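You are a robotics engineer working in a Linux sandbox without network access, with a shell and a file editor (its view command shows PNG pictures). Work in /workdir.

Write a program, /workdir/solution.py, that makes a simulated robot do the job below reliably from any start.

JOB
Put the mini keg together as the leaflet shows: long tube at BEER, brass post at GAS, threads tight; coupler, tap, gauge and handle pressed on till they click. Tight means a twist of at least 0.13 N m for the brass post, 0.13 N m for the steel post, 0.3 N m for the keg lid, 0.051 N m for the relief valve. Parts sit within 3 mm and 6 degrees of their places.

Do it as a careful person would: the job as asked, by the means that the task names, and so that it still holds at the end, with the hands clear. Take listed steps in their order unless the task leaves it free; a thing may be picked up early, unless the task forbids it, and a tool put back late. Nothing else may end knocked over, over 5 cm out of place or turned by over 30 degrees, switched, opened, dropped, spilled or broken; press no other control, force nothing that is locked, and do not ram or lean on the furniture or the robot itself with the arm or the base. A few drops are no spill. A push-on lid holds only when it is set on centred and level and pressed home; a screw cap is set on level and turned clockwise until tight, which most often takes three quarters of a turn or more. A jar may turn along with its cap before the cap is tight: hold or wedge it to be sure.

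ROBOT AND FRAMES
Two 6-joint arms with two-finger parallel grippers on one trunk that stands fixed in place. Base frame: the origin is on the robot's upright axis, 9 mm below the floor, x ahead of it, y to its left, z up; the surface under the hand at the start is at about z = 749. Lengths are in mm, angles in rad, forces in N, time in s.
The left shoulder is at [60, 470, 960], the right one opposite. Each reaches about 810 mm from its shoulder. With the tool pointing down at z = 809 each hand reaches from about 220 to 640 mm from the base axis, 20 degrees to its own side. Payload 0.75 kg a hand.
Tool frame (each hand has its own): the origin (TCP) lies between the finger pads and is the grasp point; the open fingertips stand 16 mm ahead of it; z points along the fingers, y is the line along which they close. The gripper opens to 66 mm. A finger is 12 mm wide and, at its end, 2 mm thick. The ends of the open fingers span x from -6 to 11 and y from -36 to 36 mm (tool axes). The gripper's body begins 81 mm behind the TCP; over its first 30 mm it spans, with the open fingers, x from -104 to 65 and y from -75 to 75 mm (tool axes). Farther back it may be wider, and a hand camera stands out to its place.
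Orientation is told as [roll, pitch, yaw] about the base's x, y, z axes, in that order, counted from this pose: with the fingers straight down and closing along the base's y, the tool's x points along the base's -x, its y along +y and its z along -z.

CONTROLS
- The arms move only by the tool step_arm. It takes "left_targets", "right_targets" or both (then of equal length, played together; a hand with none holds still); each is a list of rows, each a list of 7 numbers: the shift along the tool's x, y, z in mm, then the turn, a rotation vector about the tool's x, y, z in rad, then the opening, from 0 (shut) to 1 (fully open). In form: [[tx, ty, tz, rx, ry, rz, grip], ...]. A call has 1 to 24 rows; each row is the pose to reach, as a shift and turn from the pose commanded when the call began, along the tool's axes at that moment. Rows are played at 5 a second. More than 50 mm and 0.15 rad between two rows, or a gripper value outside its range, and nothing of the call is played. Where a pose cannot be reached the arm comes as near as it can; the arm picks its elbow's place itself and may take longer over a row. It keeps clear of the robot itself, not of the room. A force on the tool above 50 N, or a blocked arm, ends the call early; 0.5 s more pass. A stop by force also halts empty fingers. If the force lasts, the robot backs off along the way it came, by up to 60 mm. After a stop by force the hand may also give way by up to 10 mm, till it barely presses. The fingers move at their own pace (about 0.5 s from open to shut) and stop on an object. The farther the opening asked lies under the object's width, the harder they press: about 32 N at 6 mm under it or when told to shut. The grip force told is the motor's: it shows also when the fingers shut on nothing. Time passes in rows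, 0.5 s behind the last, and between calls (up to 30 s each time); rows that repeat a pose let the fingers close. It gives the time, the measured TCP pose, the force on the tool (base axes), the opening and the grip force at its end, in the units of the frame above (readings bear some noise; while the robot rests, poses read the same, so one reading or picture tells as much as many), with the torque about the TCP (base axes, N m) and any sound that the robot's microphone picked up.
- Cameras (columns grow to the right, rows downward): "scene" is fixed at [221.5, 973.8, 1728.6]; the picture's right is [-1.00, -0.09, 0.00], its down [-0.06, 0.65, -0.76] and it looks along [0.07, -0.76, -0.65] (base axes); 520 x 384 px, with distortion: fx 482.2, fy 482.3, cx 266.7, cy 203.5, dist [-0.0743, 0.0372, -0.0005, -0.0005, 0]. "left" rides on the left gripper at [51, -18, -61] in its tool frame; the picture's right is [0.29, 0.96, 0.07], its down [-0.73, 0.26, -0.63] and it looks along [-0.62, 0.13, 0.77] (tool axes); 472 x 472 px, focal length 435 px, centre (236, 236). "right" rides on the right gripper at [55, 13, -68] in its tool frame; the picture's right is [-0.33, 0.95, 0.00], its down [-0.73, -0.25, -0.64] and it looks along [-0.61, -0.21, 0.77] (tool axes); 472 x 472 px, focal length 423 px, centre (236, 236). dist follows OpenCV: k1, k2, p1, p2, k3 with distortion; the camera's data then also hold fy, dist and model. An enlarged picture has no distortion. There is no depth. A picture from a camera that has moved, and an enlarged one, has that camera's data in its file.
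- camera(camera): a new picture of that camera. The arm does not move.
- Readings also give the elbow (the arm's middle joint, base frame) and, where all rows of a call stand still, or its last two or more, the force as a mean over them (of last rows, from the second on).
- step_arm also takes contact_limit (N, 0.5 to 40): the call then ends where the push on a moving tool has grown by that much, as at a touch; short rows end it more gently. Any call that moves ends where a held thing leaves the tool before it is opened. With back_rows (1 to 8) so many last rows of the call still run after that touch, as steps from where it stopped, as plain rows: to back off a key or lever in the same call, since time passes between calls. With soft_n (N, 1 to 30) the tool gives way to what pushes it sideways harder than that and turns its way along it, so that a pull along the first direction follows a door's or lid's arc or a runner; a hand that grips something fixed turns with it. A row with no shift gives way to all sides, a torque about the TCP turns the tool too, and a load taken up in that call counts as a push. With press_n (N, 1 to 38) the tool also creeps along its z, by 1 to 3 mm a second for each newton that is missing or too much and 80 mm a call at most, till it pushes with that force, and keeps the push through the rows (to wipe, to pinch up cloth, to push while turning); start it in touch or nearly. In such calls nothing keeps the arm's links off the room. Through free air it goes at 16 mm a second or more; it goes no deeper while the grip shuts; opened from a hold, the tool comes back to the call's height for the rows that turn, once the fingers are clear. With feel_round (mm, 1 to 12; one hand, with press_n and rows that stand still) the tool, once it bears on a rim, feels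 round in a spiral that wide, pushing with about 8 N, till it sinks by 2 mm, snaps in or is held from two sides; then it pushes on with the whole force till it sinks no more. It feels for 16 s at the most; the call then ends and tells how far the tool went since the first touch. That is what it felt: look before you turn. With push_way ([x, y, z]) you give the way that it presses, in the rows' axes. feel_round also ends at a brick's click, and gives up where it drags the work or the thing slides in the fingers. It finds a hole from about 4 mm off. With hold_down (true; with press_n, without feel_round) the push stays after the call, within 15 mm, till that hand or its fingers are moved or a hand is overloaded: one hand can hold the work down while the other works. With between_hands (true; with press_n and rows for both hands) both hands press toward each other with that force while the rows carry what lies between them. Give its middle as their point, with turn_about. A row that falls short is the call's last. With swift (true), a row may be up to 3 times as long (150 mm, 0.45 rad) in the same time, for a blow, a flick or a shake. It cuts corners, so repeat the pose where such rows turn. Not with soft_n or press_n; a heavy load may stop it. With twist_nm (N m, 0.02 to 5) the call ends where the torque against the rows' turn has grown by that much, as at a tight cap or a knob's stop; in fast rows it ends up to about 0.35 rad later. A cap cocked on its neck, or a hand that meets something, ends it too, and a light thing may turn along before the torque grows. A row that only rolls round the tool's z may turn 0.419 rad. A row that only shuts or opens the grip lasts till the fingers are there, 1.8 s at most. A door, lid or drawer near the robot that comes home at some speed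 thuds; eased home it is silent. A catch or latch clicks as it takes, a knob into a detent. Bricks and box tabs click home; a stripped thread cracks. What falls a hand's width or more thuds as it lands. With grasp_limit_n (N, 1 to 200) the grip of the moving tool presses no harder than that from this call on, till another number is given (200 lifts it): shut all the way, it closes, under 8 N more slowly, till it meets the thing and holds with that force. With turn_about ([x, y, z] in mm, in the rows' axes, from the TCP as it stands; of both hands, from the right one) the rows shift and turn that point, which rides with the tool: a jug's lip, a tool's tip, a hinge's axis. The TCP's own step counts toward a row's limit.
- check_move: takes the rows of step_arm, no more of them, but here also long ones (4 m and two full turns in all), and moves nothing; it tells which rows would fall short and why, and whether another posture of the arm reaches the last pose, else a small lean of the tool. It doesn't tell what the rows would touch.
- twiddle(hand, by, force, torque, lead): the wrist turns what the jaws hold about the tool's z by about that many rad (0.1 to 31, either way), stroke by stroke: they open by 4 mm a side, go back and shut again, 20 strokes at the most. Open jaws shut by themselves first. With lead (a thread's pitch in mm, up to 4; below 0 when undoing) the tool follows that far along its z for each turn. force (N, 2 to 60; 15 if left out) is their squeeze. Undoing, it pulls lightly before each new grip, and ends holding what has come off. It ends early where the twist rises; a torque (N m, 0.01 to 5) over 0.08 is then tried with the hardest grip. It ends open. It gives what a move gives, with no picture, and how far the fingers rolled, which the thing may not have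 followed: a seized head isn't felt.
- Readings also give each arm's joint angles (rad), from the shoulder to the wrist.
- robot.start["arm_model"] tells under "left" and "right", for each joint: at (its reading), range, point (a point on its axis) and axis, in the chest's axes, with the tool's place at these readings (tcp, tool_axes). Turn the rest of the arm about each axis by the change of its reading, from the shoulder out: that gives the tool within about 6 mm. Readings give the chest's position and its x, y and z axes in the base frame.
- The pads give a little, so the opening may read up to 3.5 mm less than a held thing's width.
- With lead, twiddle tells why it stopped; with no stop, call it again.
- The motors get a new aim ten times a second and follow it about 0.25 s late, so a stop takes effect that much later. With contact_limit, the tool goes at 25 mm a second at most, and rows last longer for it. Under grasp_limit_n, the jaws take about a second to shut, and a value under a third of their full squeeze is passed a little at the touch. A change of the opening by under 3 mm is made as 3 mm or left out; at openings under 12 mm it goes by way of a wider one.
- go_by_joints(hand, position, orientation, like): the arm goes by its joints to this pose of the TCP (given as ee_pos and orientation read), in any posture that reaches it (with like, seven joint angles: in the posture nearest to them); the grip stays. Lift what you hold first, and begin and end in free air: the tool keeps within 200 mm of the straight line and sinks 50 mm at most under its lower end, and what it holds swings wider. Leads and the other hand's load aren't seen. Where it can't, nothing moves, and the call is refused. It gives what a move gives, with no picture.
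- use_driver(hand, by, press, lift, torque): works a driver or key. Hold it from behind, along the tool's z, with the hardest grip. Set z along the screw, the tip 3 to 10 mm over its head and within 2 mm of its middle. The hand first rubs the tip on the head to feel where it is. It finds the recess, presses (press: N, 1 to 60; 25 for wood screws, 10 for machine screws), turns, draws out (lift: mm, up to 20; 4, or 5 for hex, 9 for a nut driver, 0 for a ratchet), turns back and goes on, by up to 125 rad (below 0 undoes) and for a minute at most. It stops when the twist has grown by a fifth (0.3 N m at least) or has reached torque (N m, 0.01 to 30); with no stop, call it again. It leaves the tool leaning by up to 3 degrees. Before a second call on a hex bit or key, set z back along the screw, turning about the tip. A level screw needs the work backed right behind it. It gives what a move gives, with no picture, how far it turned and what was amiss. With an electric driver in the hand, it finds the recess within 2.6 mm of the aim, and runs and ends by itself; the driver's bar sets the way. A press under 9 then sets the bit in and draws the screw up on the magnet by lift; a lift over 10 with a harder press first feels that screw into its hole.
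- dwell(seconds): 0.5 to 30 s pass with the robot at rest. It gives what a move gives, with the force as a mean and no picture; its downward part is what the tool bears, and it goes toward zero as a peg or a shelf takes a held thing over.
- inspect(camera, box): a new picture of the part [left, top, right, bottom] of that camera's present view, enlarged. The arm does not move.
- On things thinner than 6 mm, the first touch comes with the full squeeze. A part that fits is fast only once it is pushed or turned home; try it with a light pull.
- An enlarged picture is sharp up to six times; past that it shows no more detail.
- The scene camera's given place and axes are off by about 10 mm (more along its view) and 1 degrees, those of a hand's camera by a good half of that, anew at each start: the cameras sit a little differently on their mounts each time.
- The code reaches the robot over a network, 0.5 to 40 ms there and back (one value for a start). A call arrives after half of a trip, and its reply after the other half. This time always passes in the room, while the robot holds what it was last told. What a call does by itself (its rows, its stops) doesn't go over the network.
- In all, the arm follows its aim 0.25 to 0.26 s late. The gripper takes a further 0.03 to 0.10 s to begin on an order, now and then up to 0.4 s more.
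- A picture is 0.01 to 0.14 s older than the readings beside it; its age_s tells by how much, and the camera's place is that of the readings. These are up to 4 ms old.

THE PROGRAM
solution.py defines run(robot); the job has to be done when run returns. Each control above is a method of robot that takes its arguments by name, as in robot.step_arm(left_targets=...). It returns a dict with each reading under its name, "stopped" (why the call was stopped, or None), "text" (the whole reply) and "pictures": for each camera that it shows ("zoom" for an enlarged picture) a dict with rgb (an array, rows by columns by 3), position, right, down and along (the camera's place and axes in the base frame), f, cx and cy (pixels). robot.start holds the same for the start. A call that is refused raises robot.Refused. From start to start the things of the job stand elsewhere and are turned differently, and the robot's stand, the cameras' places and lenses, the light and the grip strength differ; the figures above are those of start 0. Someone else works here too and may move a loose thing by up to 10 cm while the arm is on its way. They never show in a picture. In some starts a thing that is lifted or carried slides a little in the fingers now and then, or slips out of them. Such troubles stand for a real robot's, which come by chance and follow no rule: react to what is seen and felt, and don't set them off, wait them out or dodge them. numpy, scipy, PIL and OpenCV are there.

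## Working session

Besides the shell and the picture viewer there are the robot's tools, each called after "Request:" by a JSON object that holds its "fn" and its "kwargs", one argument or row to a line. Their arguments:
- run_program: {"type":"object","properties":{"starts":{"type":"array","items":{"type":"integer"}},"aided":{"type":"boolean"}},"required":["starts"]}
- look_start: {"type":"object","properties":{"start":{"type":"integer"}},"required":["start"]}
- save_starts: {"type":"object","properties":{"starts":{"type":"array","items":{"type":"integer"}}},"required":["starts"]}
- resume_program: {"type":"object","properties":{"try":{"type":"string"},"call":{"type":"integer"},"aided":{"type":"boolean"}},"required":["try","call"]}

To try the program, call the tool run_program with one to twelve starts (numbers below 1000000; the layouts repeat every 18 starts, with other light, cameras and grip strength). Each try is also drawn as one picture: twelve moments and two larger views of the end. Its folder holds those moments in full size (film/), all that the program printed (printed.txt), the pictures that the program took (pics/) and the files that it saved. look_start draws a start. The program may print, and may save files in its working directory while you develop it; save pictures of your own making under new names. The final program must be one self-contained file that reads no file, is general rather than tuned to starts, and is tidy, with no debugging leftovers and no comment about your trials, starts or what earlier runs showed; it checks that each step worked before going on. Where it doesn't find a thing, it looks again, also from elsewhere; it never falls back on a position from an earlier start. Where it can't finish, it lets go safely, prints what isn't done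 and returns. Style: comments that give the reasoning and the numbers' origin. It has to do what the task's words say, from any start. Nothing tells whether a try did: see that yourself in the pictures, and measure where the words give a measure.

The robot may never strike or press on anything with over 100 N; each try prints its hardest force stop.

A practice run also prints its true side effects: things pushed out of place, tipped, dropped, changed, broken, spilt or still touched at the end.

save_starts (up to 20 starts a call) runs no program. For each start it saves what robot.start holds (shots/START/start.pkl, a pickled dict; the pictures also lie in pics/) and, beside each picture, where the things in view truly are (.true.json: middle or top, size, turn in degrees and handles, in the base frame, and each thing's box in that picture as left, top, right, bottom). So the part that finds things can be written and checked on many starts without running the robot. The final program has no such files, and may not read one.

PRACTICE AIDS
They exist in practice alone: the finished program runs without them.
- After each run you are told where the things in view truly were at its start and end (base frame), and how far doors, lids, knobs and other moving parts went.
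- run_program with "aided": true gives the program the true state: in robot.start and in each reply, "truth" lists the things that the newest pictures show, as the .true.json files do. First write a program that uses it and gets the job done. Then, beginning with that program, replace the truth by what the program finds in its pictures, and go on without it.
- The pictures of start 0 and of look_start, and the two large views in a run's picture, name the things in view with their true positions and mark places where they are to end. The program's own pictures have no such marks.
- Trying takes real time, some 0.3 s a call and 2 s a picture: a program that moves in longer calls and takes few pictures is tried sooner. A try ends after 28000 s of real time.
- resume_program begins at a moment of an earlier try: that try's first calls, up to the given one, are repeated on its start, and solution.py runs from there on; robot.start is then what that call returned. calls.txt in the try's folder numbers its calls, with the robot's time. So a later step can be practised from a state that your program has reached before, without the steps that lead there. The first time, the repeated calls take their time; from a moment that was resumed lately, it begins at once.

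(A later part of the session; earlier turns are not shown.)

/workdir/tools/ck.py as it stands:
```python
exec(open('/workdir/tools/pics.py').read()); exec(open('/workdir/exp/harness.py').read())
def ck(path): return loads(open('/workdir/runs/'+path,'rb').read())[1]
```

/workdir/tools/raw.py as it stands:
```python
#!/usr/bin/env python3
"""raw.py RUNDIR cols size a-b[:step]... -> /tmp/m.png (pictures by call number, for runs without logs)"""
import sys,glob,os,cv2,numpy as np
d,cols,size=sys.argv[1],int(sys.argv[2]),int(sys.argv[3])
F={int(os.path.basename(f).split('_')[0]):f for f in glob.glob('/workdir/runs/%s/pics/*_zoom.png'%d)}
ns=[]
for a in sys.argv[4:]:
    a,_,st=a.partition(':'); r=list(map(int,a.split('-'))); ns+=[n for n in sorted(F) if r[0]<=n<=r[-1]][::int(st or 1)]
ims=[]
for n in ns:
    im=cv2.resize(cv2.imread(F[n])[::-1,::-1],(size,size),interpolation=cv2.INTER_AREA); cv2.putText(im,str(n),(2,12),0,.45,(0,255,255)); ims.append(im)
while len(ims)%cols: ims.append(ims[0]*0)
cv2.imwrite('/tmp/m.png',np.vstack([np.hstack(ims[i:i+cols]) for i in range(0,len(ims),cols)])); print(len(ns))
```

View /tmp/m.png

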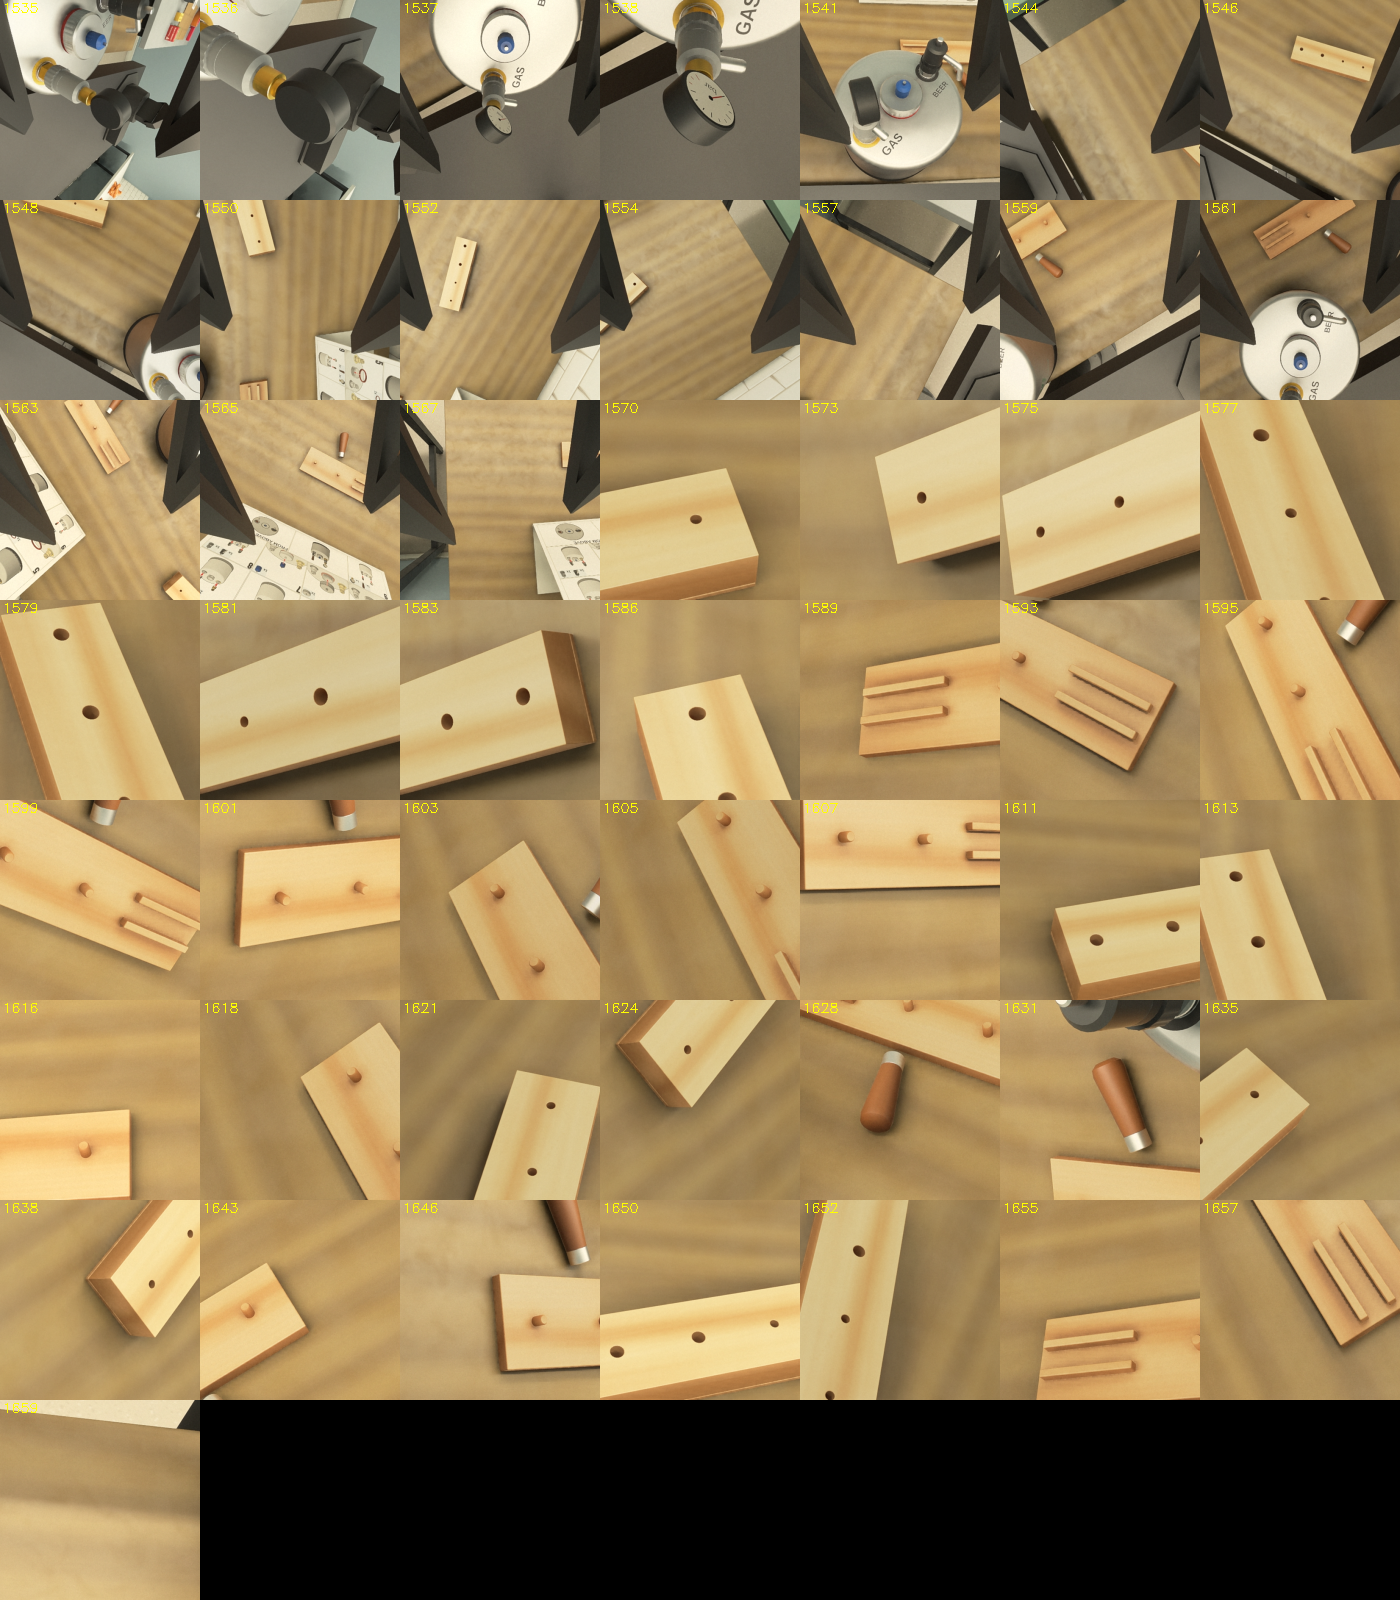

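```bash
cd /workdir && python3 tools/raw.py 062_start112 7 220 1440-1541; awk '$1>1340 && $1<1470' runs/062_start112/calls.txt | awk '{print $1,$2,$4}' | tr '\n' ';' | cut -c1-5000
```

```text
37
1341 1917.9 go_by_joints;1342 1918.7 go_by_joints;1343 1919.6 go_by_joints;1344 1920.3 go_by_joints;1345 1921.1 go_by_joints;1346 1922.2 step_arm;1347 1923.7 step_arm;1348 1925.7 step_arm;1349 1930.2 step_arm;1350 1930.2 inspect;1351 1930.2 inspect;1352 1930.2 inspect;1353 1930.3 inspect;1354 1935.7 step_arm;1355 1937.5 step_arm;1356 1938.5 step_arm;1357 1939.3 go_by_joints;1358 1940.0 go_by_joints;1359 1940.8 go_by_joints;1360 1941.5 go_by_joints;1361 1942.2 go_by_joints;1362 1943.0 go_by_joints;1363 1944.5 step_arm;1364 1945.9 step_arm;1365 1951.3 step_arm;1366 1951.4 inspect;1367 1951.4 inspect;1368 1951.4 inspect;1369 1951.5 inspect;1370 1958.1 step_arm;1371 1962.4 step_arm;1372 1962.4 inspect;1373 1967.2 step_arm;1374 1967.2 inspect;1375 1974.1 step_arm;1376 1974.1 inspect;1377 1974.9 go_by_joints;1378 1975.7 go_by_joints;1379 1976.5 go_by_joints;1380 1977.3 go_by_joints;1381 1978.1 go_by_joints;1382 1978.8 go_by_joints;1383 1980.3 step_arm;1384 1982.1 step_arm;1385 1987.6 step_arm;1386 1991.3 step_arm;1387 1995.2 step_arm;1388 1995.2 inspect;1389 1995.2 inspect;1390 1995.2 inspect;1391 1995.3 inspect;1392 1996.7 go_by_joints;1393 1997.5 go_by_joints;1394 1998.3 go_by_joints;1395 1999.1 go_by_joints;1396 1999.8 go_by_joints;1397 2000.6 go_by_joints;1398 2001.4 go_by_joints;1399 2002.2 go_by_joints;1400 2002.2 inspect;1401 2002.2 inspect;1402 2002.3 inspect;1403 2002.3 inspect;1404 2006.0 go_by_joints;1405 2006.8 go_by_joints;1406 2007.5 go_by_joints;1407 2007.5 inspect;1408 2007.5 inspect;1409 2007.6 inspect;1410 2007.6 inspect;1411 2008.9 go_by_joints;1412 2009.9 step_arm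;1413 2011.3 step_arm;1414 2012.4 step_arm;1415 2014.2 step_arm;1416 2018.5 step_arm;1417 2022.3 step_arm;1418 2022.3 inspect;1419 2022.4 inspect;1420 2022.4 inspect;1421 2022.4 inspect;1422 2028.8 step_arm;1423 2029.7 step_arm;1424 2032.9 step_arm;1425 2032.9 inspect;1426 2033.8 go_by_joints;1427 2034.6 go_by_joints;1428 2035.4 go_by_joints;1429 2036.2 go_by_joints;1430 2038.1 step_arm;1431 2039.0 step_arm;1432 2039.9 go_by_joints;1433 2040.8 go_by_joints;1434 2042.1 go_by_joints;1435 2043.5 go_by_joints;1436 2044.9 go_by_joints;1437 2045.8 go_by_joints;1438 2046.6 go_by_joints;1439 2047.4 go_by_joints;1440 2048.1 go_by_joints;1441 2049.2 step_arm;1442 2050.8 step_arm;1443 2052.4 step_arm;1444 2056.0 step_arm;1445 2056.0 inspect;1446 2056.0 inspect;1447 2056.1 inspect;1448 2056.1 inspect;1449 2060.7 step_arm;1450 2062.7 step_arm;1451 2062.7 inspect;1452 2062.8 inspect;1453 2062.8 inspect;1454 2062.8 inspect;1455 2066.6 step_arm;1456 2068.6 step_arm;1457 2068.6 inspect;1458 2071.9 step_arm;1459 2077.4 step_arm;1460 2079.2 step_arm;1461 2079.2 inspect;1462 2079.2 inspect;1463 2079.2 inspect;1464 2079.3 inspect;1465 2083.3 step_arm;1466 2089.0 step_arm;1467 2091.6 step_arm;1468 2091.6 inspect;1469 2091.6 inspect;
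```

View /tmp/m.png

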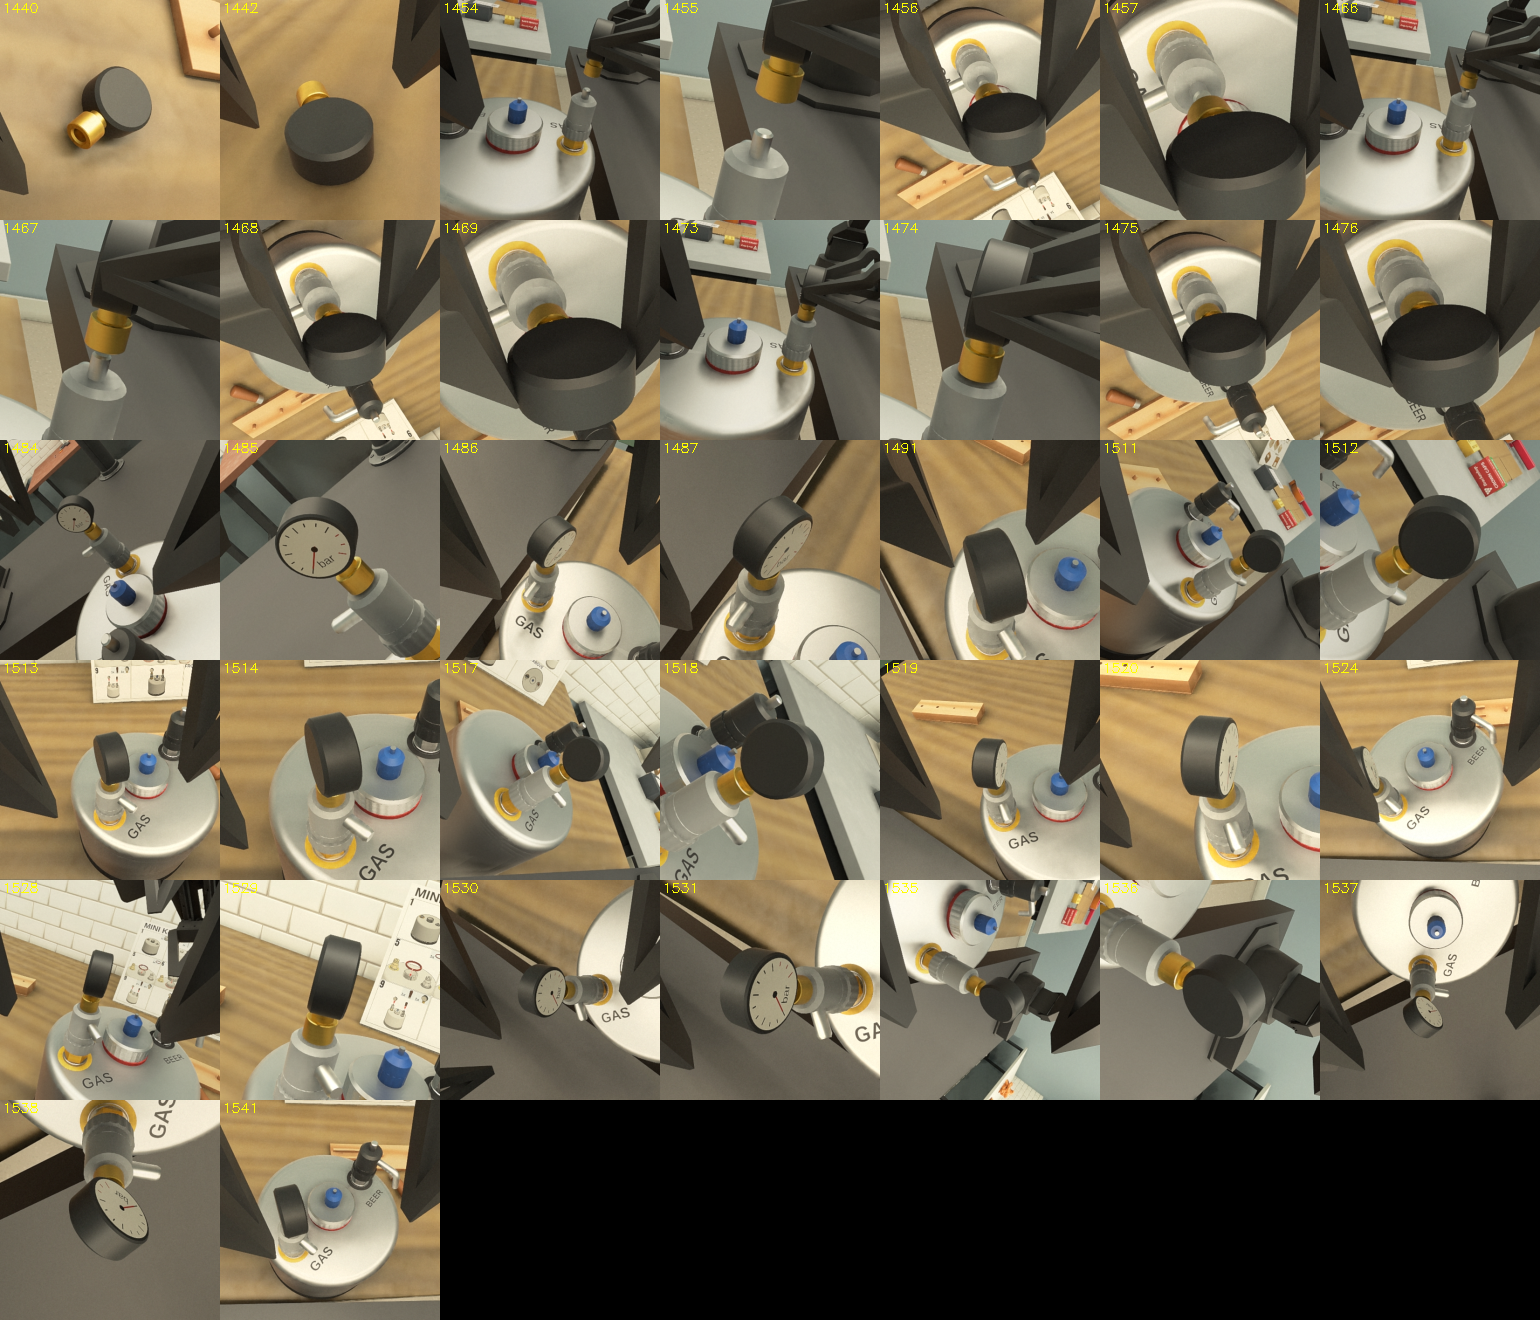

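```bash
cd /workdir; cat runs/062_start112/pics/1491_zoom.json; echo; python3 - <<'E'
import glob,os
F=sorted(int(os.path.basename(f).split('_')[0]) for f in glob.glob('runs/062_start112/pics/*_zoom.png'))
C=[l.split() for l in open('runs/062_start112/calls.txt')]
I=[c for c in C if c[3]=='inspect']
print(len(F),len(I))
m=dict(zip(F,I))
for n in (1484,1487,1491,1511,1517,1524): print(n,m[n])
a,b=int(m[1487][0]),int(m[1511][0])
for c in C[a-1:b]: print(' '.join(c))
E
cat tools/ck2.py | head -40; ls exp | tail -30
```

```text
{"position": [194.7, -90.5, 1082.1], "right": [-0.864, 0.5016, 0.0428], "down": [0.4057, 0.6432, 0.6494], "along": [0.2982, 0.5785, -0.7593], "f": 599.2, "cx": 273.1, "cy": 312.9, "age_s": 0.09}
871 871
1484 ['1418', '2022.3', 's', 'inspect']
1487 ['1421', '2022.4', 's', 'inspect']
1491 ['1425', '2032.9', 's', 'inspect']
1511 ['1445', '2056.0', 's', 'inspect']
1517 ['1451', '2062.7', 's', 'inspect']
1524 ['1457', '2068.6', 's', 'inspect']
1421 2022.4 s inspect
1422 2028.8 s step_arm
1423 2029.7 s step_arm
1424 2032.9 s step_arm
1425 2032.9 s inspect
1426 2033.8 s go_by_joints
1427 2034.6 s go_by_joints
1428 2035.4 s go_by_joints
1429 2036.2 s go_by_joints
1430 2038.1 s step_arm
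1431 2039.0 s step_arm
1432 2039.9 s go_by_joints
1433 2040.8 s go_by_joints
1434 2042.1 s go_by_joints
1435 2043.5 s go_by_joints
1436 2044.9 s go_by_joints
1437 2045.8 s go_by_joints
1438 2046.6 s go_by_joints
1439 2047.4 s go_by_joints
1440 2048.1 s go_by_joints
1441 2049.2 s step_arm
1442 2050.8 s step_arm
1443 2052.4 s step_arm
1444 2056.0 s step_arm
1445 2056.0 s inspect
exec(open('/workdir/tools/ck.py').read())
import time
log=lambda *a:print(*[round(float(x),2) if isinstance(x,(float,np.floating)) else x for x in a])
def fresh(path):
    room=ck(path)
    room.parts[:2]=sorted(room.parts[:2],key=lambda p:p.name)
    for i,old in enumerate(room.parts):
        new=Part(SEATS[i],room.scale); new.T=old.T; old.__dict__=new.__dict__
    return room
def at_call(run,cp,n):
    """room as believed at picture call n"""
    room=fresh('%s/ck_%s.pkl'%(run,cp)); a,b=run.split('_start'); d,C,looks,F=load_run(a+':'+b)
    r=[c[3] for k,c in sorted(C.items()) if k<=n and 'left_ee_pos' in c[3]][-1]
    for arm in room.arms: arm.held=None; arm.read(r)
    left=list(room.parts); room.forget(*room.parts)
    for name,T,h in looks[n]['things']:
        if name=='keg': room.keg.T=T
        p=next((p for p in left if p.name==name),None)
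        if p:
            left.remove(p); p.T=T; p.in_hand=None; room.things.append(p)
            if h: arm=min(room.arms,key=lambda a:norm(a.tool[:3,3]-p.centre)); arm.held=p; p.in_hand=inv(arm.tool)@T
    return room,(lambda *ns:[get_pic(looks,F,k) for k in ns])
def why(room,p,k=3):
    g=Grasps(room,p); T=p.T@g.poses
    for arm in room.arms:
        c,J=reach_costs(arm,T,opening_for(g.widths),LIFT,room.things+['table']); ok=np.flatnonzero(np.isfinite(c)); print(arm.side,len(ok),sorted(set(np.degrees(np.arccos(-g.poses[ok,2,2])).round().tolist())))
        if len(ok):
            b=arm.balls(J[ok],opening_for(g.widths[ok])); b[...,3]+=np.where(b[...,3]>0,6,0)
            G={t if t=='table' else t.name:room.clearance(b,[o for o in room.things+['table'] if o is not t]) for t in room.things+['table'] if t is not p}
            m=np.min(list(G.values()),0)
            for i in np.argsort(-m)[:k]: print('   ',c[ok[i]].round(1),np.degrees(np.arccos(-g.poses[ok[i],2,2])).round(),apply(g.poses[ok[i]],PINCH).round(),{n:float(v[i].round(1)) for n,v in G.items() if v[i]<8})
            c2,_=reach_costs(arm,T,opening_for(g.widths),LIFT,[p]); print('  free',np.isfinite(c2).sum())
e11.py
e12.py
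e13.py
e14.py
e15.py
e16.py
e17.py
e18.py
e19.py
e2.py
e20.py
e21.py
e22.py
e23.py
e24.py
e3.py
e30.py
e4.py
e5.py
e6.py
e7.py
e8.py
e9.py
harness.py
job.py
kegobs.pkl
lay.pkl
lay.py
lib0.py
o_seal.py
```

```bash
cd /workdir && cat src/45* src/25*
```

```text
# ---------------------------------------------------------------------------
# Driving one arm.
# ---------------------------------------------------------------------------
STIFFNESS = np.array([70, 300, 300, 12, 45, 10])  # N m a radian, from the torques read against the joints' lags
# How far the readings trail the commands, fitted to free moves: each joint's sag for a metre of lever that elbow, wrist
# and tool have about it, and its friction, which grows by a share of that sag.
SAG = np.array([(0, 0, 0), (25, 23, 17), (0, 11, 10), (0, 0, 41), (0, 0, 20), (0, 0, 0)]) * 1e-3
FRICTION, LOAD_FRICTION = np.array([2.6, 8.2, 6.5, 2.3, 3.2, 2.7]) * 1e-3, np.array([0, 0.5, 0.15, 0.1, 0.5, 0])
SCATTER = np.array([1.3, 4, 4, 4, 4, 4]) * 1e-3  # of the joints, after like moves


def camera_pose(data):
    u, _, v = np.linalg.svd(np.array([data["right"], data["down"], data["along"]], float).T)
    return pose(u @ v, data["position"])


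def legs(postures):
    """The stretches between postures. A straight wrist can't tell its two rolls apart, so it passes that alone."""
    points = [postures[0]]
    for start, end in zip(postures, postures[1:]):
        if start[4] * end[4] < 0:
            straight = start + (end - start) * start[4] / (start[4] - end[4])
            points += [straight + np.eye(6)[4] * np.sign(joints[4]) * STRAIGHT_WRIST for joints in (start, end)]
        points.append(end)
    return list(zip(points, points[1:]))


class Arm:
    """One arm with its gripper and camera.

    The robot reads and commands poses of an ideal arm (self.ideal); the calibrated
    chain (self.chain) tells where the tool truly is. Joint readings link the two.
    """

    def __init__(self, robot, side, room):
        self.robot, self.side, self.room = robot, side, room
        self.sign = 1 if side == "left" else -1
        self.signs = np.array([-self.sign, 1, 1, -self.sign, 1, -self.sign])  # the left arm counts its rolls the other way
        self.shoulder = np.array([60.0, 470.0 * self.sign, 960.0])
        self.ideal = self.chain = Chain(self.shoulder)
        self.held = None
        self.engaged = False  # whether the fingers are round or on something
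        self.balked = False  # whether its last journey was cut short
        self.way = np.zeros(6)  # the direction in which each joint was last driven
        self.lead = np.zeros(6)
        self.read(robot.start)
        self.command = self.joints - self.lag(self.joints, self.way)
        self.opening = self.width
        self.lens = robot.camera(camera=side)["pictures"][side]
        self.mount = self.given_mount = inv(self.tool) @ camera_pose(self.lens)
        room.arms.append(self)

    def read(self, reply):
        side = self.side
        T = pose(Rotation.from_euler("xyz", reply[side + "_orientation"]).as_matrix() @ DOWN, reply[side + "_ee_pos"])
        coarse = np.delete(reply[side + "_joint angles"], 2) * self.signs  # the pose is read more finely than these
        self.joints = self.ideal.nearest(T, coarse) if abs(coarse[4]) > 0.05 else coarse
        self.force, self.twist = np.array(reply[side + "_contact_force"]), -T[:3, 2] @ reply[side + "_torque"]
        self.width, self.reply = reply[side + "_grip_width"], reply
        if self.held:
            self.held.T = self.tool @ self.held.in_hand
        if self.room.at_work and "snap" in str(reply.get("heard")):
            self.room.at_work.fast = True

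    @property
    def eye(self):
        return apply(self.tool, self.mount[:3, 3])

    @property
    def tool(self):
        return self.chain.tool(self.joints)

    def lag(self, joints, way):
        """Reading less command, for joints that were driven that way."""
        elbow, wrist, T = self.ideal.links(joints + 1e-3 * np.eye(7, 6))
        heights = np.c_[elbow[:, 2], wrist[:, 2], T[:, 2, 3]]
        sag = ((heights[6] - heights[:6]) * SAG).sum(1)
        return sag - way * (FRICTION + LOAD_FRICTION * np.abs(sag))

    def call(self, control, **arguments):
        try:
            self.read(control(**arguments))
        except self.robot.Refused as refusal:
            raise Trouble(f"the {self.side} arm was refused a move: {refusal}") from None
        return self.reply

    def step(self, poses, **options):
        """One call of step_arm through poses of the ideal arm."""
        back = inv(self.ideal.tool(self.command))
        rows = [[*(back @ T)[:3, 3], *rotvec(back @ T), min(self.opening / WIDEST, 1.0)] for T in poses]
        return self.call(self.robot.step_arm, **{self.side + "_targets": np.array(rows).tolist()}, **options)

    def follow(self, path, rest=0, **options):
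        """Drive through the postures, leading each joint by its friction. Gives why it stopped early, or None."""
        commands, last = [self.command], self.joints
        for joints in path:
            moving = np.abs(joints - last) > 5e-4
            self.way = np.where(moving, np.sign(joints - last), self.way)
            last = np.where(moving, joints, last)
            goal = np.where(last != self.joints, last - self.lag(last, self.way), self.command)
            # A row may span 50 mm and 0.15 rad; the joints are also kept slow.
            size = difference(self.ideal.tool(goal), self.ideal.tool(commands[-1]))
            count = int(max(norm(size[:3]) / 46, norm(size[3:]) / 0.14, np.abs(goal - commands[-1]).max() / 0.2)) + 1
            commands += list(np.linspace(commands[-1], goal, count + 1)[1:])
        commands = commands[1:] + commands[-1:] * rest
        start = self.joints
        for first in range(0, len(commands), 24):
            batch = np.array(commands[first:first + 24])
            stopped = self.step(self.ideal.tool(batch), **options)["stopped"]
            self.command = batch[-1]
            if stopped or np.abs(self.joints - self.command).max() > 0.15:
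                self.forget_command()
                return stopped or "the arm did not follow"
        # Rows count from the robot's last command, which is never told: keep its estimate in step.
        self.command = self.command + 0.5 * (last != start) * (self.joints - last)
        return None

    def forget_command(self):
        """After a stop the robot commands the pose that it measures."""
        self.way, self.command = np.zeros(6), self.joints

    def drive(self, path, rest=0):
        stopped = self.follow(path, rest)
        if stopped:
            raise Trouble(f"the {self.side} arm was stopped: {stopped}")

    def line(self, T, step=12.0, rest=0):
        """Go straight toward the pose T, as far as the joints allow."""
        path = self.chain.line(self.joints, T, step)
        smooth = np.abs(np.diff(path, axis=0, prepend=[self.joints])).max(1) < 1.0
        self.drive(path[np.minimum.accumulate(smooth & (leeway(path) > -0.1))], rest)

    def hop(self, command):
        """Go to a near command by the joints. That ends within 0.3 mm of the same place each time; rows scatter by 1 mm."""
        T = self.ideal.tool(command)
        self.call(self.robot.go_by_joints, hand=self.side, position=T[:3, 3].tolist(),
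                  orientation=Rotation.from_matrix(T[:3, :3] @ DOWN).as_euler("xyz").tolist(),
                  like=np.insert(command * self.signs, 2, 0).tolist())
        self.command = command
        if self.reply["stopped"]:
            self.forget_command()
            raise Trouble(f"the {self.side} arm was stopped: {self.reply['stopped']}")

    def reach(self, T, near=None):
        """The posture for a pose that is like the present posture, or like the one given."""
        near = self.joints if near is None else near
        joints = self.chain.nearest(T, near)
        if leeway(joints) < -0.06 or np.abs(joints - near)[:5].max() > 1.5:
            raise Trouble(f"the {self.side} arm does not reach the work")
        return joints

    def aim(self, T, point, onward, tolerance, tries=5):
        """Come to the pose T so that a point of the tool is exact, ready to glide on in the direction onward.

        Every joint takes a run-up from the side it will come from, so its friction
        lags it alike each time, and the miss of one try corrects the next.
        """
        goal = self.reach(T)
        behind = self.chain.nearest(shifted(T, -3 * onward), goal)
        self.way = np.where(goal >= behind, 1, -1)
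        self.lead = self.lag(goal, self.way)
        run_up = behind - self.way * 0.007 + self.lead - self.lag(goal, -self.way)
        for attempt in range(tries):
            self.hop(run_up - self.lead)
            self.hop(goal - self.lead)
            miss = apply(self.tool, point) - apply(T, point)
            log("   aim", miss)
            if norm(miss - 0.6 * (miss @ onward) * onward) < tolerance:
                break
            if norm(miss) > 15:
                raise Trouble(f"something is in the {self.side} arm's way")
            self.lead = self.lead + np.clip(self.joints - goal, -0.02, 0.02) * (0.6 if attempt else 1.0)

    def glide(self, T):
        """Go on to a near pose with the lead that the last aim found."""
        self.hop(self.reach(T) - self.lead)

    def haul(self, T):
        """Go to a near pose in any direction."""
        goal = self.reach(T)
        self.reverse(np.where(np.abs(goal - self.joints) > SCATTER, np.sign(goal - self.joints), self.way))
        self.hop(goal - self.lead)

    def reverse(self, way):
        """Change the lead for joints that are now to be driven another way."""
        self.lead = self.lead + self.lag(self.joints, way) - self.lag(self.joints, self.way)
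        self.way = way

    def levers(self, joints, point):
        """Each joint's torque (N m) for a newton that a point of the tool presses down with."""
        heights = carried(np.r_[point, 0][None], self.chain.tool(joints + 1e-3 * np.eye(7, 6)))[:, 0, 2]
        return heights[6] - heights[:6]

    def bear(self, T, point, force):
        """Press straight down with a point of the tool, keeping the pose T but for its height.

        The joints are springs, so each is commanded on by its share of the load. A command that just lies
        deeper would load them unevenly, and tilt the tool and shove the keg.
        """
        goal = self.reach(shifted(T, EZ * (apply(self.tool, point) - apply(T, point))))
        levers = self.levers(goal, point)
        self.reverse(np.where(np.abs(levers) > 0.03, np.sign(levers), self.way))
        give = (self.joints - goal) * [0, 0, 0, 1, 1, 0]
        self.lead = self.lead + 0.5 * (give - np.clip(give, -0.008, 0.008))
        self.hop(goal - self.lead + force * levers / STIFFNESS)

    def relax(self):
        """Command the place where the arm is, so that it neither creeps on nor springs when it lets go."""
        self.way = np.zeros(6)
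        self.lead = self.lag(self.joints, self.way)
        with contextlib.suppress(Trouble):  # a stop relaxes it just as well
            self.hop(self.joints - self.lead)

    def roll(self, angle, step, **options):
        """Turn the last joint alone. Gives why it stopped early, or None."""
        count = int(abs(angle) / step) + 1
        commands = np.linspace(self.command, self.command + np.eye(6)[5] * angle, count + 1)[np.r_[1:count + 1, count]]
        for first in range(0, len(commands), 24):
            batch = commands[first:first + 24]
            if self.step(self.ideal.tool(batch), **options)["stopped"]:
                self.forget_command()
                break
            self.command = batch[-1]
        return self.reply["stopped"]

    def grip(self, opening, **options):
        self.opening = opening
        return self.step([self.ideal.tool(self.command)] * 2, **options)

    def balls(self, joints, opening=None, load=None):
        """Balls that cover gripper, load and arm in the postures."""
        elbow, wrist, T = self.chain.links(np.atleast_2d(joints))
        local = GRIPPER + GRIPPER_SPREAD * np.reshape(max(self.width, self.opening) if opening is None else opening, (-1, 1, 1))
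        if load is not None:
            local = np.vstack([local[0], load])
        links = np.stack([elbow + (end - elbow) * share for end in (wrist, self.shoulder) for share in np.arange(0, 1, 0.17)], 1)
        return np.concatenate([carried(local, T), np.concatenate([links, np.full(links.shape[:2] + (1,), 40)], -1)], 1)

    def clearance(self, joints, ignore=(), opening=None, load=None, enough=60.0):
        """For each posture, how far the arm is from the room and from the other arm."""
        balls = self.balls(joints, opening, load)
        gaps = self.room.clearance(balls, ignore, enough)
        for other in self.room.arms:
            if other is not self and other not in ignore:
                theirs = other.balls(other.joints)[0]
                near = balls[:, :, 1] * other.sign > (theirs[:, 1] * other.sign).min() - 110 - enough
                apart = np.full(near.shape, np.inf)
                apart[near] = (cdist(balls[near][:, :3], theirs[:, :3]) - theirs[:, 3]).min(1) - balls[near][:, 3]
                gaps = np.minimum(gaps, apart.min(1) - 30)  # the robot refuses to bring its arms much nearer than that
        return gaps

    def sweep(self, start, end, pace=1.0):
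        """Postures evenly spaced in the joints, a row apart."""
        tools = self.chain.tool(np.linspace(start, end, 9))
        shift = norm(np.diff(tools[:, :3, 3], axis=0)).max() * 8
        turn = np.linalg.norm(np.diff(tools[:, :3, :3], axis=0), axis=(1, 2)).max() * 8 / np.sqrt(2)
        return np.linspace(start, end, int(max(shift / 40, turn / 0.13, np.abs(end - start).max() / 0.18) / pace) + 2)[1:]

    def route(self, goal, margin):
        """The legs of a free way to a posture: straight in the joints if it can be, else by way of postures higher up."""
        load = carried(self.held.balls, self.held.in_hand) if self.held else None
        ends = np.array([self.joints, goal])
        end_places, end_gaps = self.chain.tool(ends)[:, :3, 3], self.clearance(ends, load=load)
        end_margins = np.minimum(end_gaps - 2, end_gaps / 2 + 4)

        def free(start, end):
            path = self.sweep(start, end)
            path = np.linspace(start, end, 2 * len(path) + 1)
            if outreach(path).min() < min(0.2, outreach(ends).min() - 0.01):
                return False
            # Near an end that is itself close to something, the margin grows with the distance from that end.
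            away = norm(self.chain.tool(path)[:, None, :3, 3] - end_places)
            return np.all(self.clearance(path, load=load) >= np.minimum((end_margins + 0.2 * away).min(1), margin))

        chance = self.room.chance
        for attempt in np.roll(np.arange(300), -60 * self.balked):
            vias = ends + chance.normal(0, 0.004 * attempt ** 0.8, (2, 6)) * [1, 1, 1, 2, 2, 2]
            # Leaning the upper arm back lifts the hand.
            vias[:, 1] -= chance.uniform(0.5, 1) * min(0.07 + 0.03 * attempt, 0.8) / (1 + 3 * (attempt % 3 == 0))
            way = legs([ends[0], *vias, goal] if attempt else ends)
            sound = leeway(vias).min() > 0 and np.abs(vias[:, 4]).min() > STRAIGHT_WRIST
            if (sound or not attempt) and all(free(*leg) for leg in way):
                return way
        raise NoWay(f"the {self.side} arm has no free way")

    def travel(self, goal, rest=2):
        try:
            way, pace = self.route(goal, 35), 1.0
        except NoWay:  # a narrow way is gone slowly, so that the arm cuts no corners
            way, pace = self.route(goal, 20), 0.35
        path, self.balked = [], True
        for start, end in way:
            if start[4] * end[4] < 0:
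                self.drive(path)
                self.hop(self.command + end - start)
                path = []
            else:
                path += list(self.sweep(start, end, pace))
        self.drive(path, rest)
        self.balked = False

    def faces(self, point):
        """Whether a point lies in the camera's view, or just beside it, and not deep behind a finger."""
        view = Picture(self.lens, self.tool @ self.mount)
        cover_fingers(view, [self])
        around = np.clip(view.project(point + 10 * np.vstack([np.eye(3), -np.eye(3)])), 4, view.size - 5)
        return np.all(np.abs(view.project(point) - view.centre) < 1.2 * view.centre) and view.shows(around).any()

    def look(self, point=None, span=0.0):
        """A picture, enlarged so as to show span mm round the point."""
        camera = self.tool @ self.mount
        full = self.lens["rgb"].shape[0]
        corner, size = np.zeros(2), full
        if point is not None:
            local = apply(inv(camera), point)
            depth = max(local[2], 20.0)
            size = int(np.clip(span * self.lens["f"] / depth, full / 6, full))
            middle = local[:2] / depth * self.lens["f"] + [self.lens["cx"], self.lens["cy"]]
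            corner = np.clip(middle - size / 2, 0, full - size)
        corner = corner.astype(int)
        reply = self.robot.inspect(camera=self.side, box=np.r_[corner, corner + size].tolist())
        picture = Picture(reply["pictures"]["zoom"], camera)
        cover_fingers(picture, self.room.arms)
        return picture


def cover_fingers(picture, arms, holder=None):
    """Mark the fingers as unseen. Of the holder's, only one that stands in front of what it holds."""
    picture.free[:], picture.cache = 1, {}
    for arm in arms:
        for side, finger in zip((1, -1), fingers(arm.width)):
            corners = apply(arm.tool, np.vstack([finger[:4], finger[:4] + 1.4 * (finger[4:] - finger[:4])]))
            behind = arm is holder and side * apply(inv(arm.tool), picture.eye)[1] < arm.width / 2
            if not behind and apply(inv(picture.camera), corners)[:, 2].min() > 1:
                picture.cover(corners)
# ---------------------------------------------------------------------------
# The parts, measured in close-up pictures of the smallest kit. All parts of a
# kit share one scale, which the calibration finds. A part's origin is the middle
# of the end that goes on first, and its z points up once it is fitted. Barb,
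# spout and dial point along -y. The keg's origin is the middle of its top face,
# and its x points from GAS to BEER.
# ---------------------------------------------------------------------------
PORT, KEG_HEIGHT, KEG_RADIUS, NECK_HEIGHT, NECK_RADIUS = 62.8, 143.6, 91.9, 16.87, 22.69


def rod(start, end, radius, rim, colour):
    way = np.subtract(end, start)
    rows = [(radius, 0, 0, colour), (radius, norm(way), rim, colour), (0, norm(way), 0, colour)]
    return Solid(rows, pose(swing(EZ, unit(way)), start))


def port_shape(x, colour):
    return Solid([(17.57, 0, 1, colour), (12.83, 0, 0.4, "steel"), (12.83, 1.7, 0, "steel"), (12.33, 2.2, 0.4, "steel"),
                  (6.85, 2.2, 0, "steel"), (6.85, 10.28, 0, "steel"), (5.95, 11.18, 0.3, "steel"),
                  (4.24, 11.18, 1, "hole"), (4.24, 0, 0, "hole")], at(x, 0, 0))


def tube_shape(length):
    return [Solid([(0, 0, 0, "steel"), (3.79, 0, 0.5, "steel"), (3.79, length - 1.93, 0, "steel"),
                   (6.485, length - 1.93, 0.5, "steel"), (6.485, length, 1, "steel"), (3.4, length, 0.6, "hole"),
                   (3.4, length - 9, 0, "hole")])]


def post_shape(metal):
    return [Solid([(7.47, 0, 0, metal), (10.5, 0, 0.7, metal), (10.5, 13.24, 0.7, metal), (9.14, 13.24, 0, metal)], sides=6),
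            Solid([(7.47, 8, 0, "hole"), (7.47, 0, 1, metal), (9.14, 0, 0, metal), (9.14, 13.24, 0.3, metal),
                   (9.14, 23.14, 1, "black"), (9.14, 24.86, 1, metal), (9.14, 30.38, 0, metal), (7.87, 31.55, 0.3, metal),
                   (4.18, 31.55, 0.7, "hole"), (4.18, 27, 0, "hole")])]


def socket_body(colour):
    return Solid([(10.78, 15, 0, "hole"), (10.78, 0, 1, colour), (15.1, 0, 0.7, colour), (15.1, 11.48, 0.5, colour),
                  (13.23, 11.48, 0, colour), (13.23, 18.78, 0.3, colour), (13.23, 40.18, 0.3, colour),
                  (10.46, 43.09, 0.3, colour), (3.75, 43.09, 0.3, "steel"), (3.75, 53, 0, "steel"),
                  (3.15, 53.64, 0.4, "steel"), (0, 53.64, 0, "steel")])


SHAPES = {
    "keg": [Solid([(0, -KEG_HEIGHT, 0, "black"), (90.4, -KEG_HEIGHT, 0, "black"), (KEG_RADIUS, -142.1, 0, "black"),
                   (KEG_RADIUS, -122.6, 0, "black"), (90.26, -121.6, 0.5, "steel")]
                  + [(80.81 + 9.45 * np.cos(a), 9.45 * (np.sin(a) - 1), 0, "steel") for a in np.linspace(0, np.pi / 2, 6)]
                  + [(22.69, 0, 0, "steel"), (22.69, 15.97, 0, "steel"), (21.93, 16.87, 0.4, "steel"),
                     (19.72, 16.87, 1, "hole"), (19.72, 0, 0, "hole")]),
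            port_shape(-PORT, "yellow"), port_shape(PORT, "black")],
    "short tube": tube_shape(44.89),
    "long tube": tube_shape(143.2),
    "poppet": [Solid([(0, 0, 0, "steel"), (1.3, 0, 0, "steel"), (2.3, 1, 0.3, "steel"), (2.3, 5.55, 0, "steel"),
                      (4.7, 5.55, 0, "steel"), (5.25, 6.1, 0.3, "steel"), (5.25, 8.05, 0.3, "steel"), (5.2, 19.45, 1, "red"),
                      (5.2, 21.39, 0.2, "red"), (3.6, 23.1, 0, "red"), (2.9, 23.1, 1, "steel"), (2, 25.87, 0.4, "steel"),
                      (0, 25.87, 0, "steel")])],
    "brass post": post_shape("brass"),
    "steel post": post_shape("steel"),
    "seal": [Solid([(23.72, 0.3, 0, "red"), (24, 0, 0, "red"), (27.45, 0, 0, "red"), (27.75, 0.3, 0, "red"),
                    (27.75, 4.45, 0, "red"), (27.45, 4.75, 0.3, "red"), (24, 4.75, 0.3, "red"), (23.72, 4.45, 0, "red"),
                    (23.72, 0.3, 0, "red"), (24, 0, 0, "red")])],
    "lid": [Solid([(23, 0, 0, "steel"), (27.8, 0, 0.5, "steel"), (27.8, 14.79, 1, "steel"), (26.2, 17.02, 1, "steel"),
                   (3.78, 17.02, 0, "steel"), (3.78, 23.2, 0, "steel"), (3.1, 23.95, 0.3, "steel"), (0, 23.95, 0, "steel")])],
    "valve": [Solid([(4.2, 6, 0, "hole"), (4.2, 0, 1, "blue"), (8.95, 0, 0.7, "blue"), (9.03, 8.3, 0.2, "blue"),
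                     (9.03, 16.01, 0.5, "blue"), (5.62, 19.98, 0.5, "blue"), (1.68, 19.98, 0.7, "steel"),
                     (1.68, 24.92, 0.4, "steel"), (0, 24.92, 0, "steel")])],
    "coupler": [socket_body("grey"), rod((0, -12, 31.46), (0, -28.64, 31.46), 4.35, 0.5, "steel")],
    "tap": [socket_body("black"), rod((0, -12, 32.63), (0, -36.78, 32.63), 3.82, 0, "steel"),
            rod((0, -36.78, 32.63), (0, -44.23, 18.09), 3.82, 0.5, "steel")],
    "gauge": [Solid([(4.4, 8, 0, "hole"), (4.4, 0, 1, "brass"), (8.19, 0, 0.7, "brass"), (8.19, 11.06, 0.7, "brass"),
                     (5.82, 11.06, 0, "brass"), (5.82, 16, 0, "brass")]),
              Solid([(0, -8.57, 0, "black"), (17.21, -8.57, 0.4, "black"), (19.1, -6.68, 0.4, "black"),
                     (19.1, 8.57, 1, "white"), (0, 8.57, 0, "white")], pose(rx(np.pi / 2), (0, 0, 34.54)))],
    "handle": [Solid([(4.2, 8, 0, "hole"), (4.2, 0, 1, "steel"), (8.15, 0, 0.7, "steel"), (8.15, 11.03, 1, "wood"),
                      (11.5, 55.51, 0, "wood"), (10.49, 60.23, 0.2, "wood"), (6.84, 62.93, 0.2, "wood"),
                      (0, 62.93, 0, "wood")])],
    "rack": [box(199.7, 57, 28.5)],
    "board": [box(209.1, 66.6, 9.5), box(65, 4.7, 17, -66, 10.5), box(65, 4.7, 17, -66, -10.5),
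              rod((10, 0, 9.5), (10, 0, 19), 3.8, 1, "wood"), rod((76, 0, 9.5), (76, 0, 19), 3.8, 1, "wood")],
}
SLOTS = (-78, -26, 26, 78)  # the rack's holes
RACKED = {"short tube": 4, "long tube": 4, "poppet": 23}  # how high over the table these stand in them

# How a part can rest: its axis' tilt from upright and its spin about that axis, in degrees.
RESTS = {
    "short tube": [(0, 0), (86.4, 0), (180, 0)], "long tube": [(0, 0), (88.9, 0)], "poppet": [(0, 0), (90, 0)],
    "brass post": [(0, 0), (90, 0), (180, 0)], "steel post": [(0, 0), (90, 0), (180, 0)], "lid": [(0, 0)],
    "seal": [(tilt, 0) for tilt in range(0, 50, 12)],  # when it falls, it may lean on something
    "valve": [(0, 0), (90, 0)], "coupler": [(0, 0), (93.4, 20), (93.4, 160)], "tap": [(0, 0), (93.8, 14), (93.8, 166)],
    "gauge": [(0, 0), (90, 90), (90, -90)], "handle": [(0, 0), (86.4, 0)],
}
# Where the fingers may pinch a part: the height on its axis, the width there, and what speaks against it. The short
# tube's flange, the posts' hexagon and the gauge's rim and stem hold less steadily than the rest.
POST_PINCHES = [(23.5, 18.3, 0), (7, 21, 1), (7, 23.8, 1)]
SOCKET_PINCHES = [(34, 26.45, 0), (26, 26.45, 0), (19.5, 26.45, 0), (7, 30.2, 0)]
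PINCHES = {
    "short tube": [(27, 7.58, 0), (30, 7.58, 0), (34, 7.58, 0), (32, 11.6, 3)], "long tube": [(122, 7.58, 0)],
    "poppet": [(17, 10.5, 0)], "brass post": POST_PINCHES, "steel post": POST_PINCHES,
    "seal": [(6.9, 4.5, 0), (7.6, 4.5, 2)], "lid": [(9, 55.6, 0)], "valve": [(11, 18.05, 0)],
    "coupler": SOCKET_PINCHES, "tap": SOCKET_PINCHES,
    "gauge": [(34.5, 17.14, 0), (34.5, 38.2, 0.3), (7.5, 16.4, 1)], "handle": [(35, 20.3, 0)],
}
SEAL_WALL = 25.6  # the soft seal stays round only if it is pinched by its wall, this far from its axis
# How the seal may come to sit on the neck: how far off its axis, how high, and how tilted (rad), by the shapes of both.
SEAL_SITS = [(0, 0, 0), (0, 9, 0), (3, 17, 0), (1, 6, 0.22), (1, 9, 0.27), (3, 9.5, 0.37), (8, 11, 0.45), (15, 11.5, 0.47),
             (25, 12, 0.5)]
POINTED = ("coupler", "tap", "gauge")  # the parts whose spin shows in the leaflet's view from above
TOPPLY = ("long tube", "poppet")  # these do not stand by themselves

# The leaflet's steps. Each seat has its x on the keg and three heights of the part's origin over the keg's top: where
# it first meets its seat, where the fingers let it go, and where it ends once it has dropped, been screwed or clicked.
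Seat = collections.namedtuple("Seat", "name x entry loose home")
SEATS = [Seat("long tube", PORT, 11.2, -99, -130.1), Seat("short tube", -PORT, 11.2, -5, -31.8),
         Seat("poppet", -PORT, 13.1, 7.5, 7.5), Seat("poppet", PORT, 13.1, 7.5, 7.5),
         Seat("brass post", -PORT, 33.5, 6.6, 2.3), Seat("steel post", PORT, 33.5, 6.6, 2.3),
         Seat("seal", 0, 19.5, 17.5, 0), Seat("lid", 0, 16.9, 10.4, 4.4), Seat("valve", 0, 28.4, 26.2, 21.4),
         Seat("coupler", -PORT, 34, 17.1, 16.3), Seat("tap", PORT, 34, 17.1, 16.3),
         Seat("gauge", -PORT, 70, 60, 59.4), Seat("handle", PORT, 70, 60, 59.4)]
# Threads: the twist that the job asks for (N m), the squeeze (N) for running it down, and the fingertips' height on the
# part with its width there, for running it down and for tightening it. Pads slip on a post's barrel, not on its hexagon.
POST_THREAD = (0.13, 14, (18, 18.3), (5, 22.6))
THREADS = {"brass post": POST_THREAD, "steel post": POST_THREAD,
           "lid": (0.3, 9, (6, 55.6), (6, 55.6)), "valve": (0.051, 7, (5, 18.05), (5, 18.05))}
# Push fits: the height of the face that the fingertips press on, and how far they are open there, to clear a stud.
PUSHES = {"coupler": (43.09, 13), "tap": (43.09, 13), "gauge": (53.64, 4), "handle": (62.93, 3)}
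```

```bash
cd /workdir; cat > solution.py <<'E'
def run(robot):
    def show(r):
        print({k: v for k, v in r.items() if k not in ("pictures", "text", "truth", "arm_model")})
        for t in r.get("truth", []):
            if any(w in str(t) for w in ("gauge", "coupler", "mini keg")):
                print("   ", t)
    show(robot.start)
    for c in ("left", "right", "scene"):
        show(robot.camera(camera=c))
E
```

```text
(no output)
```

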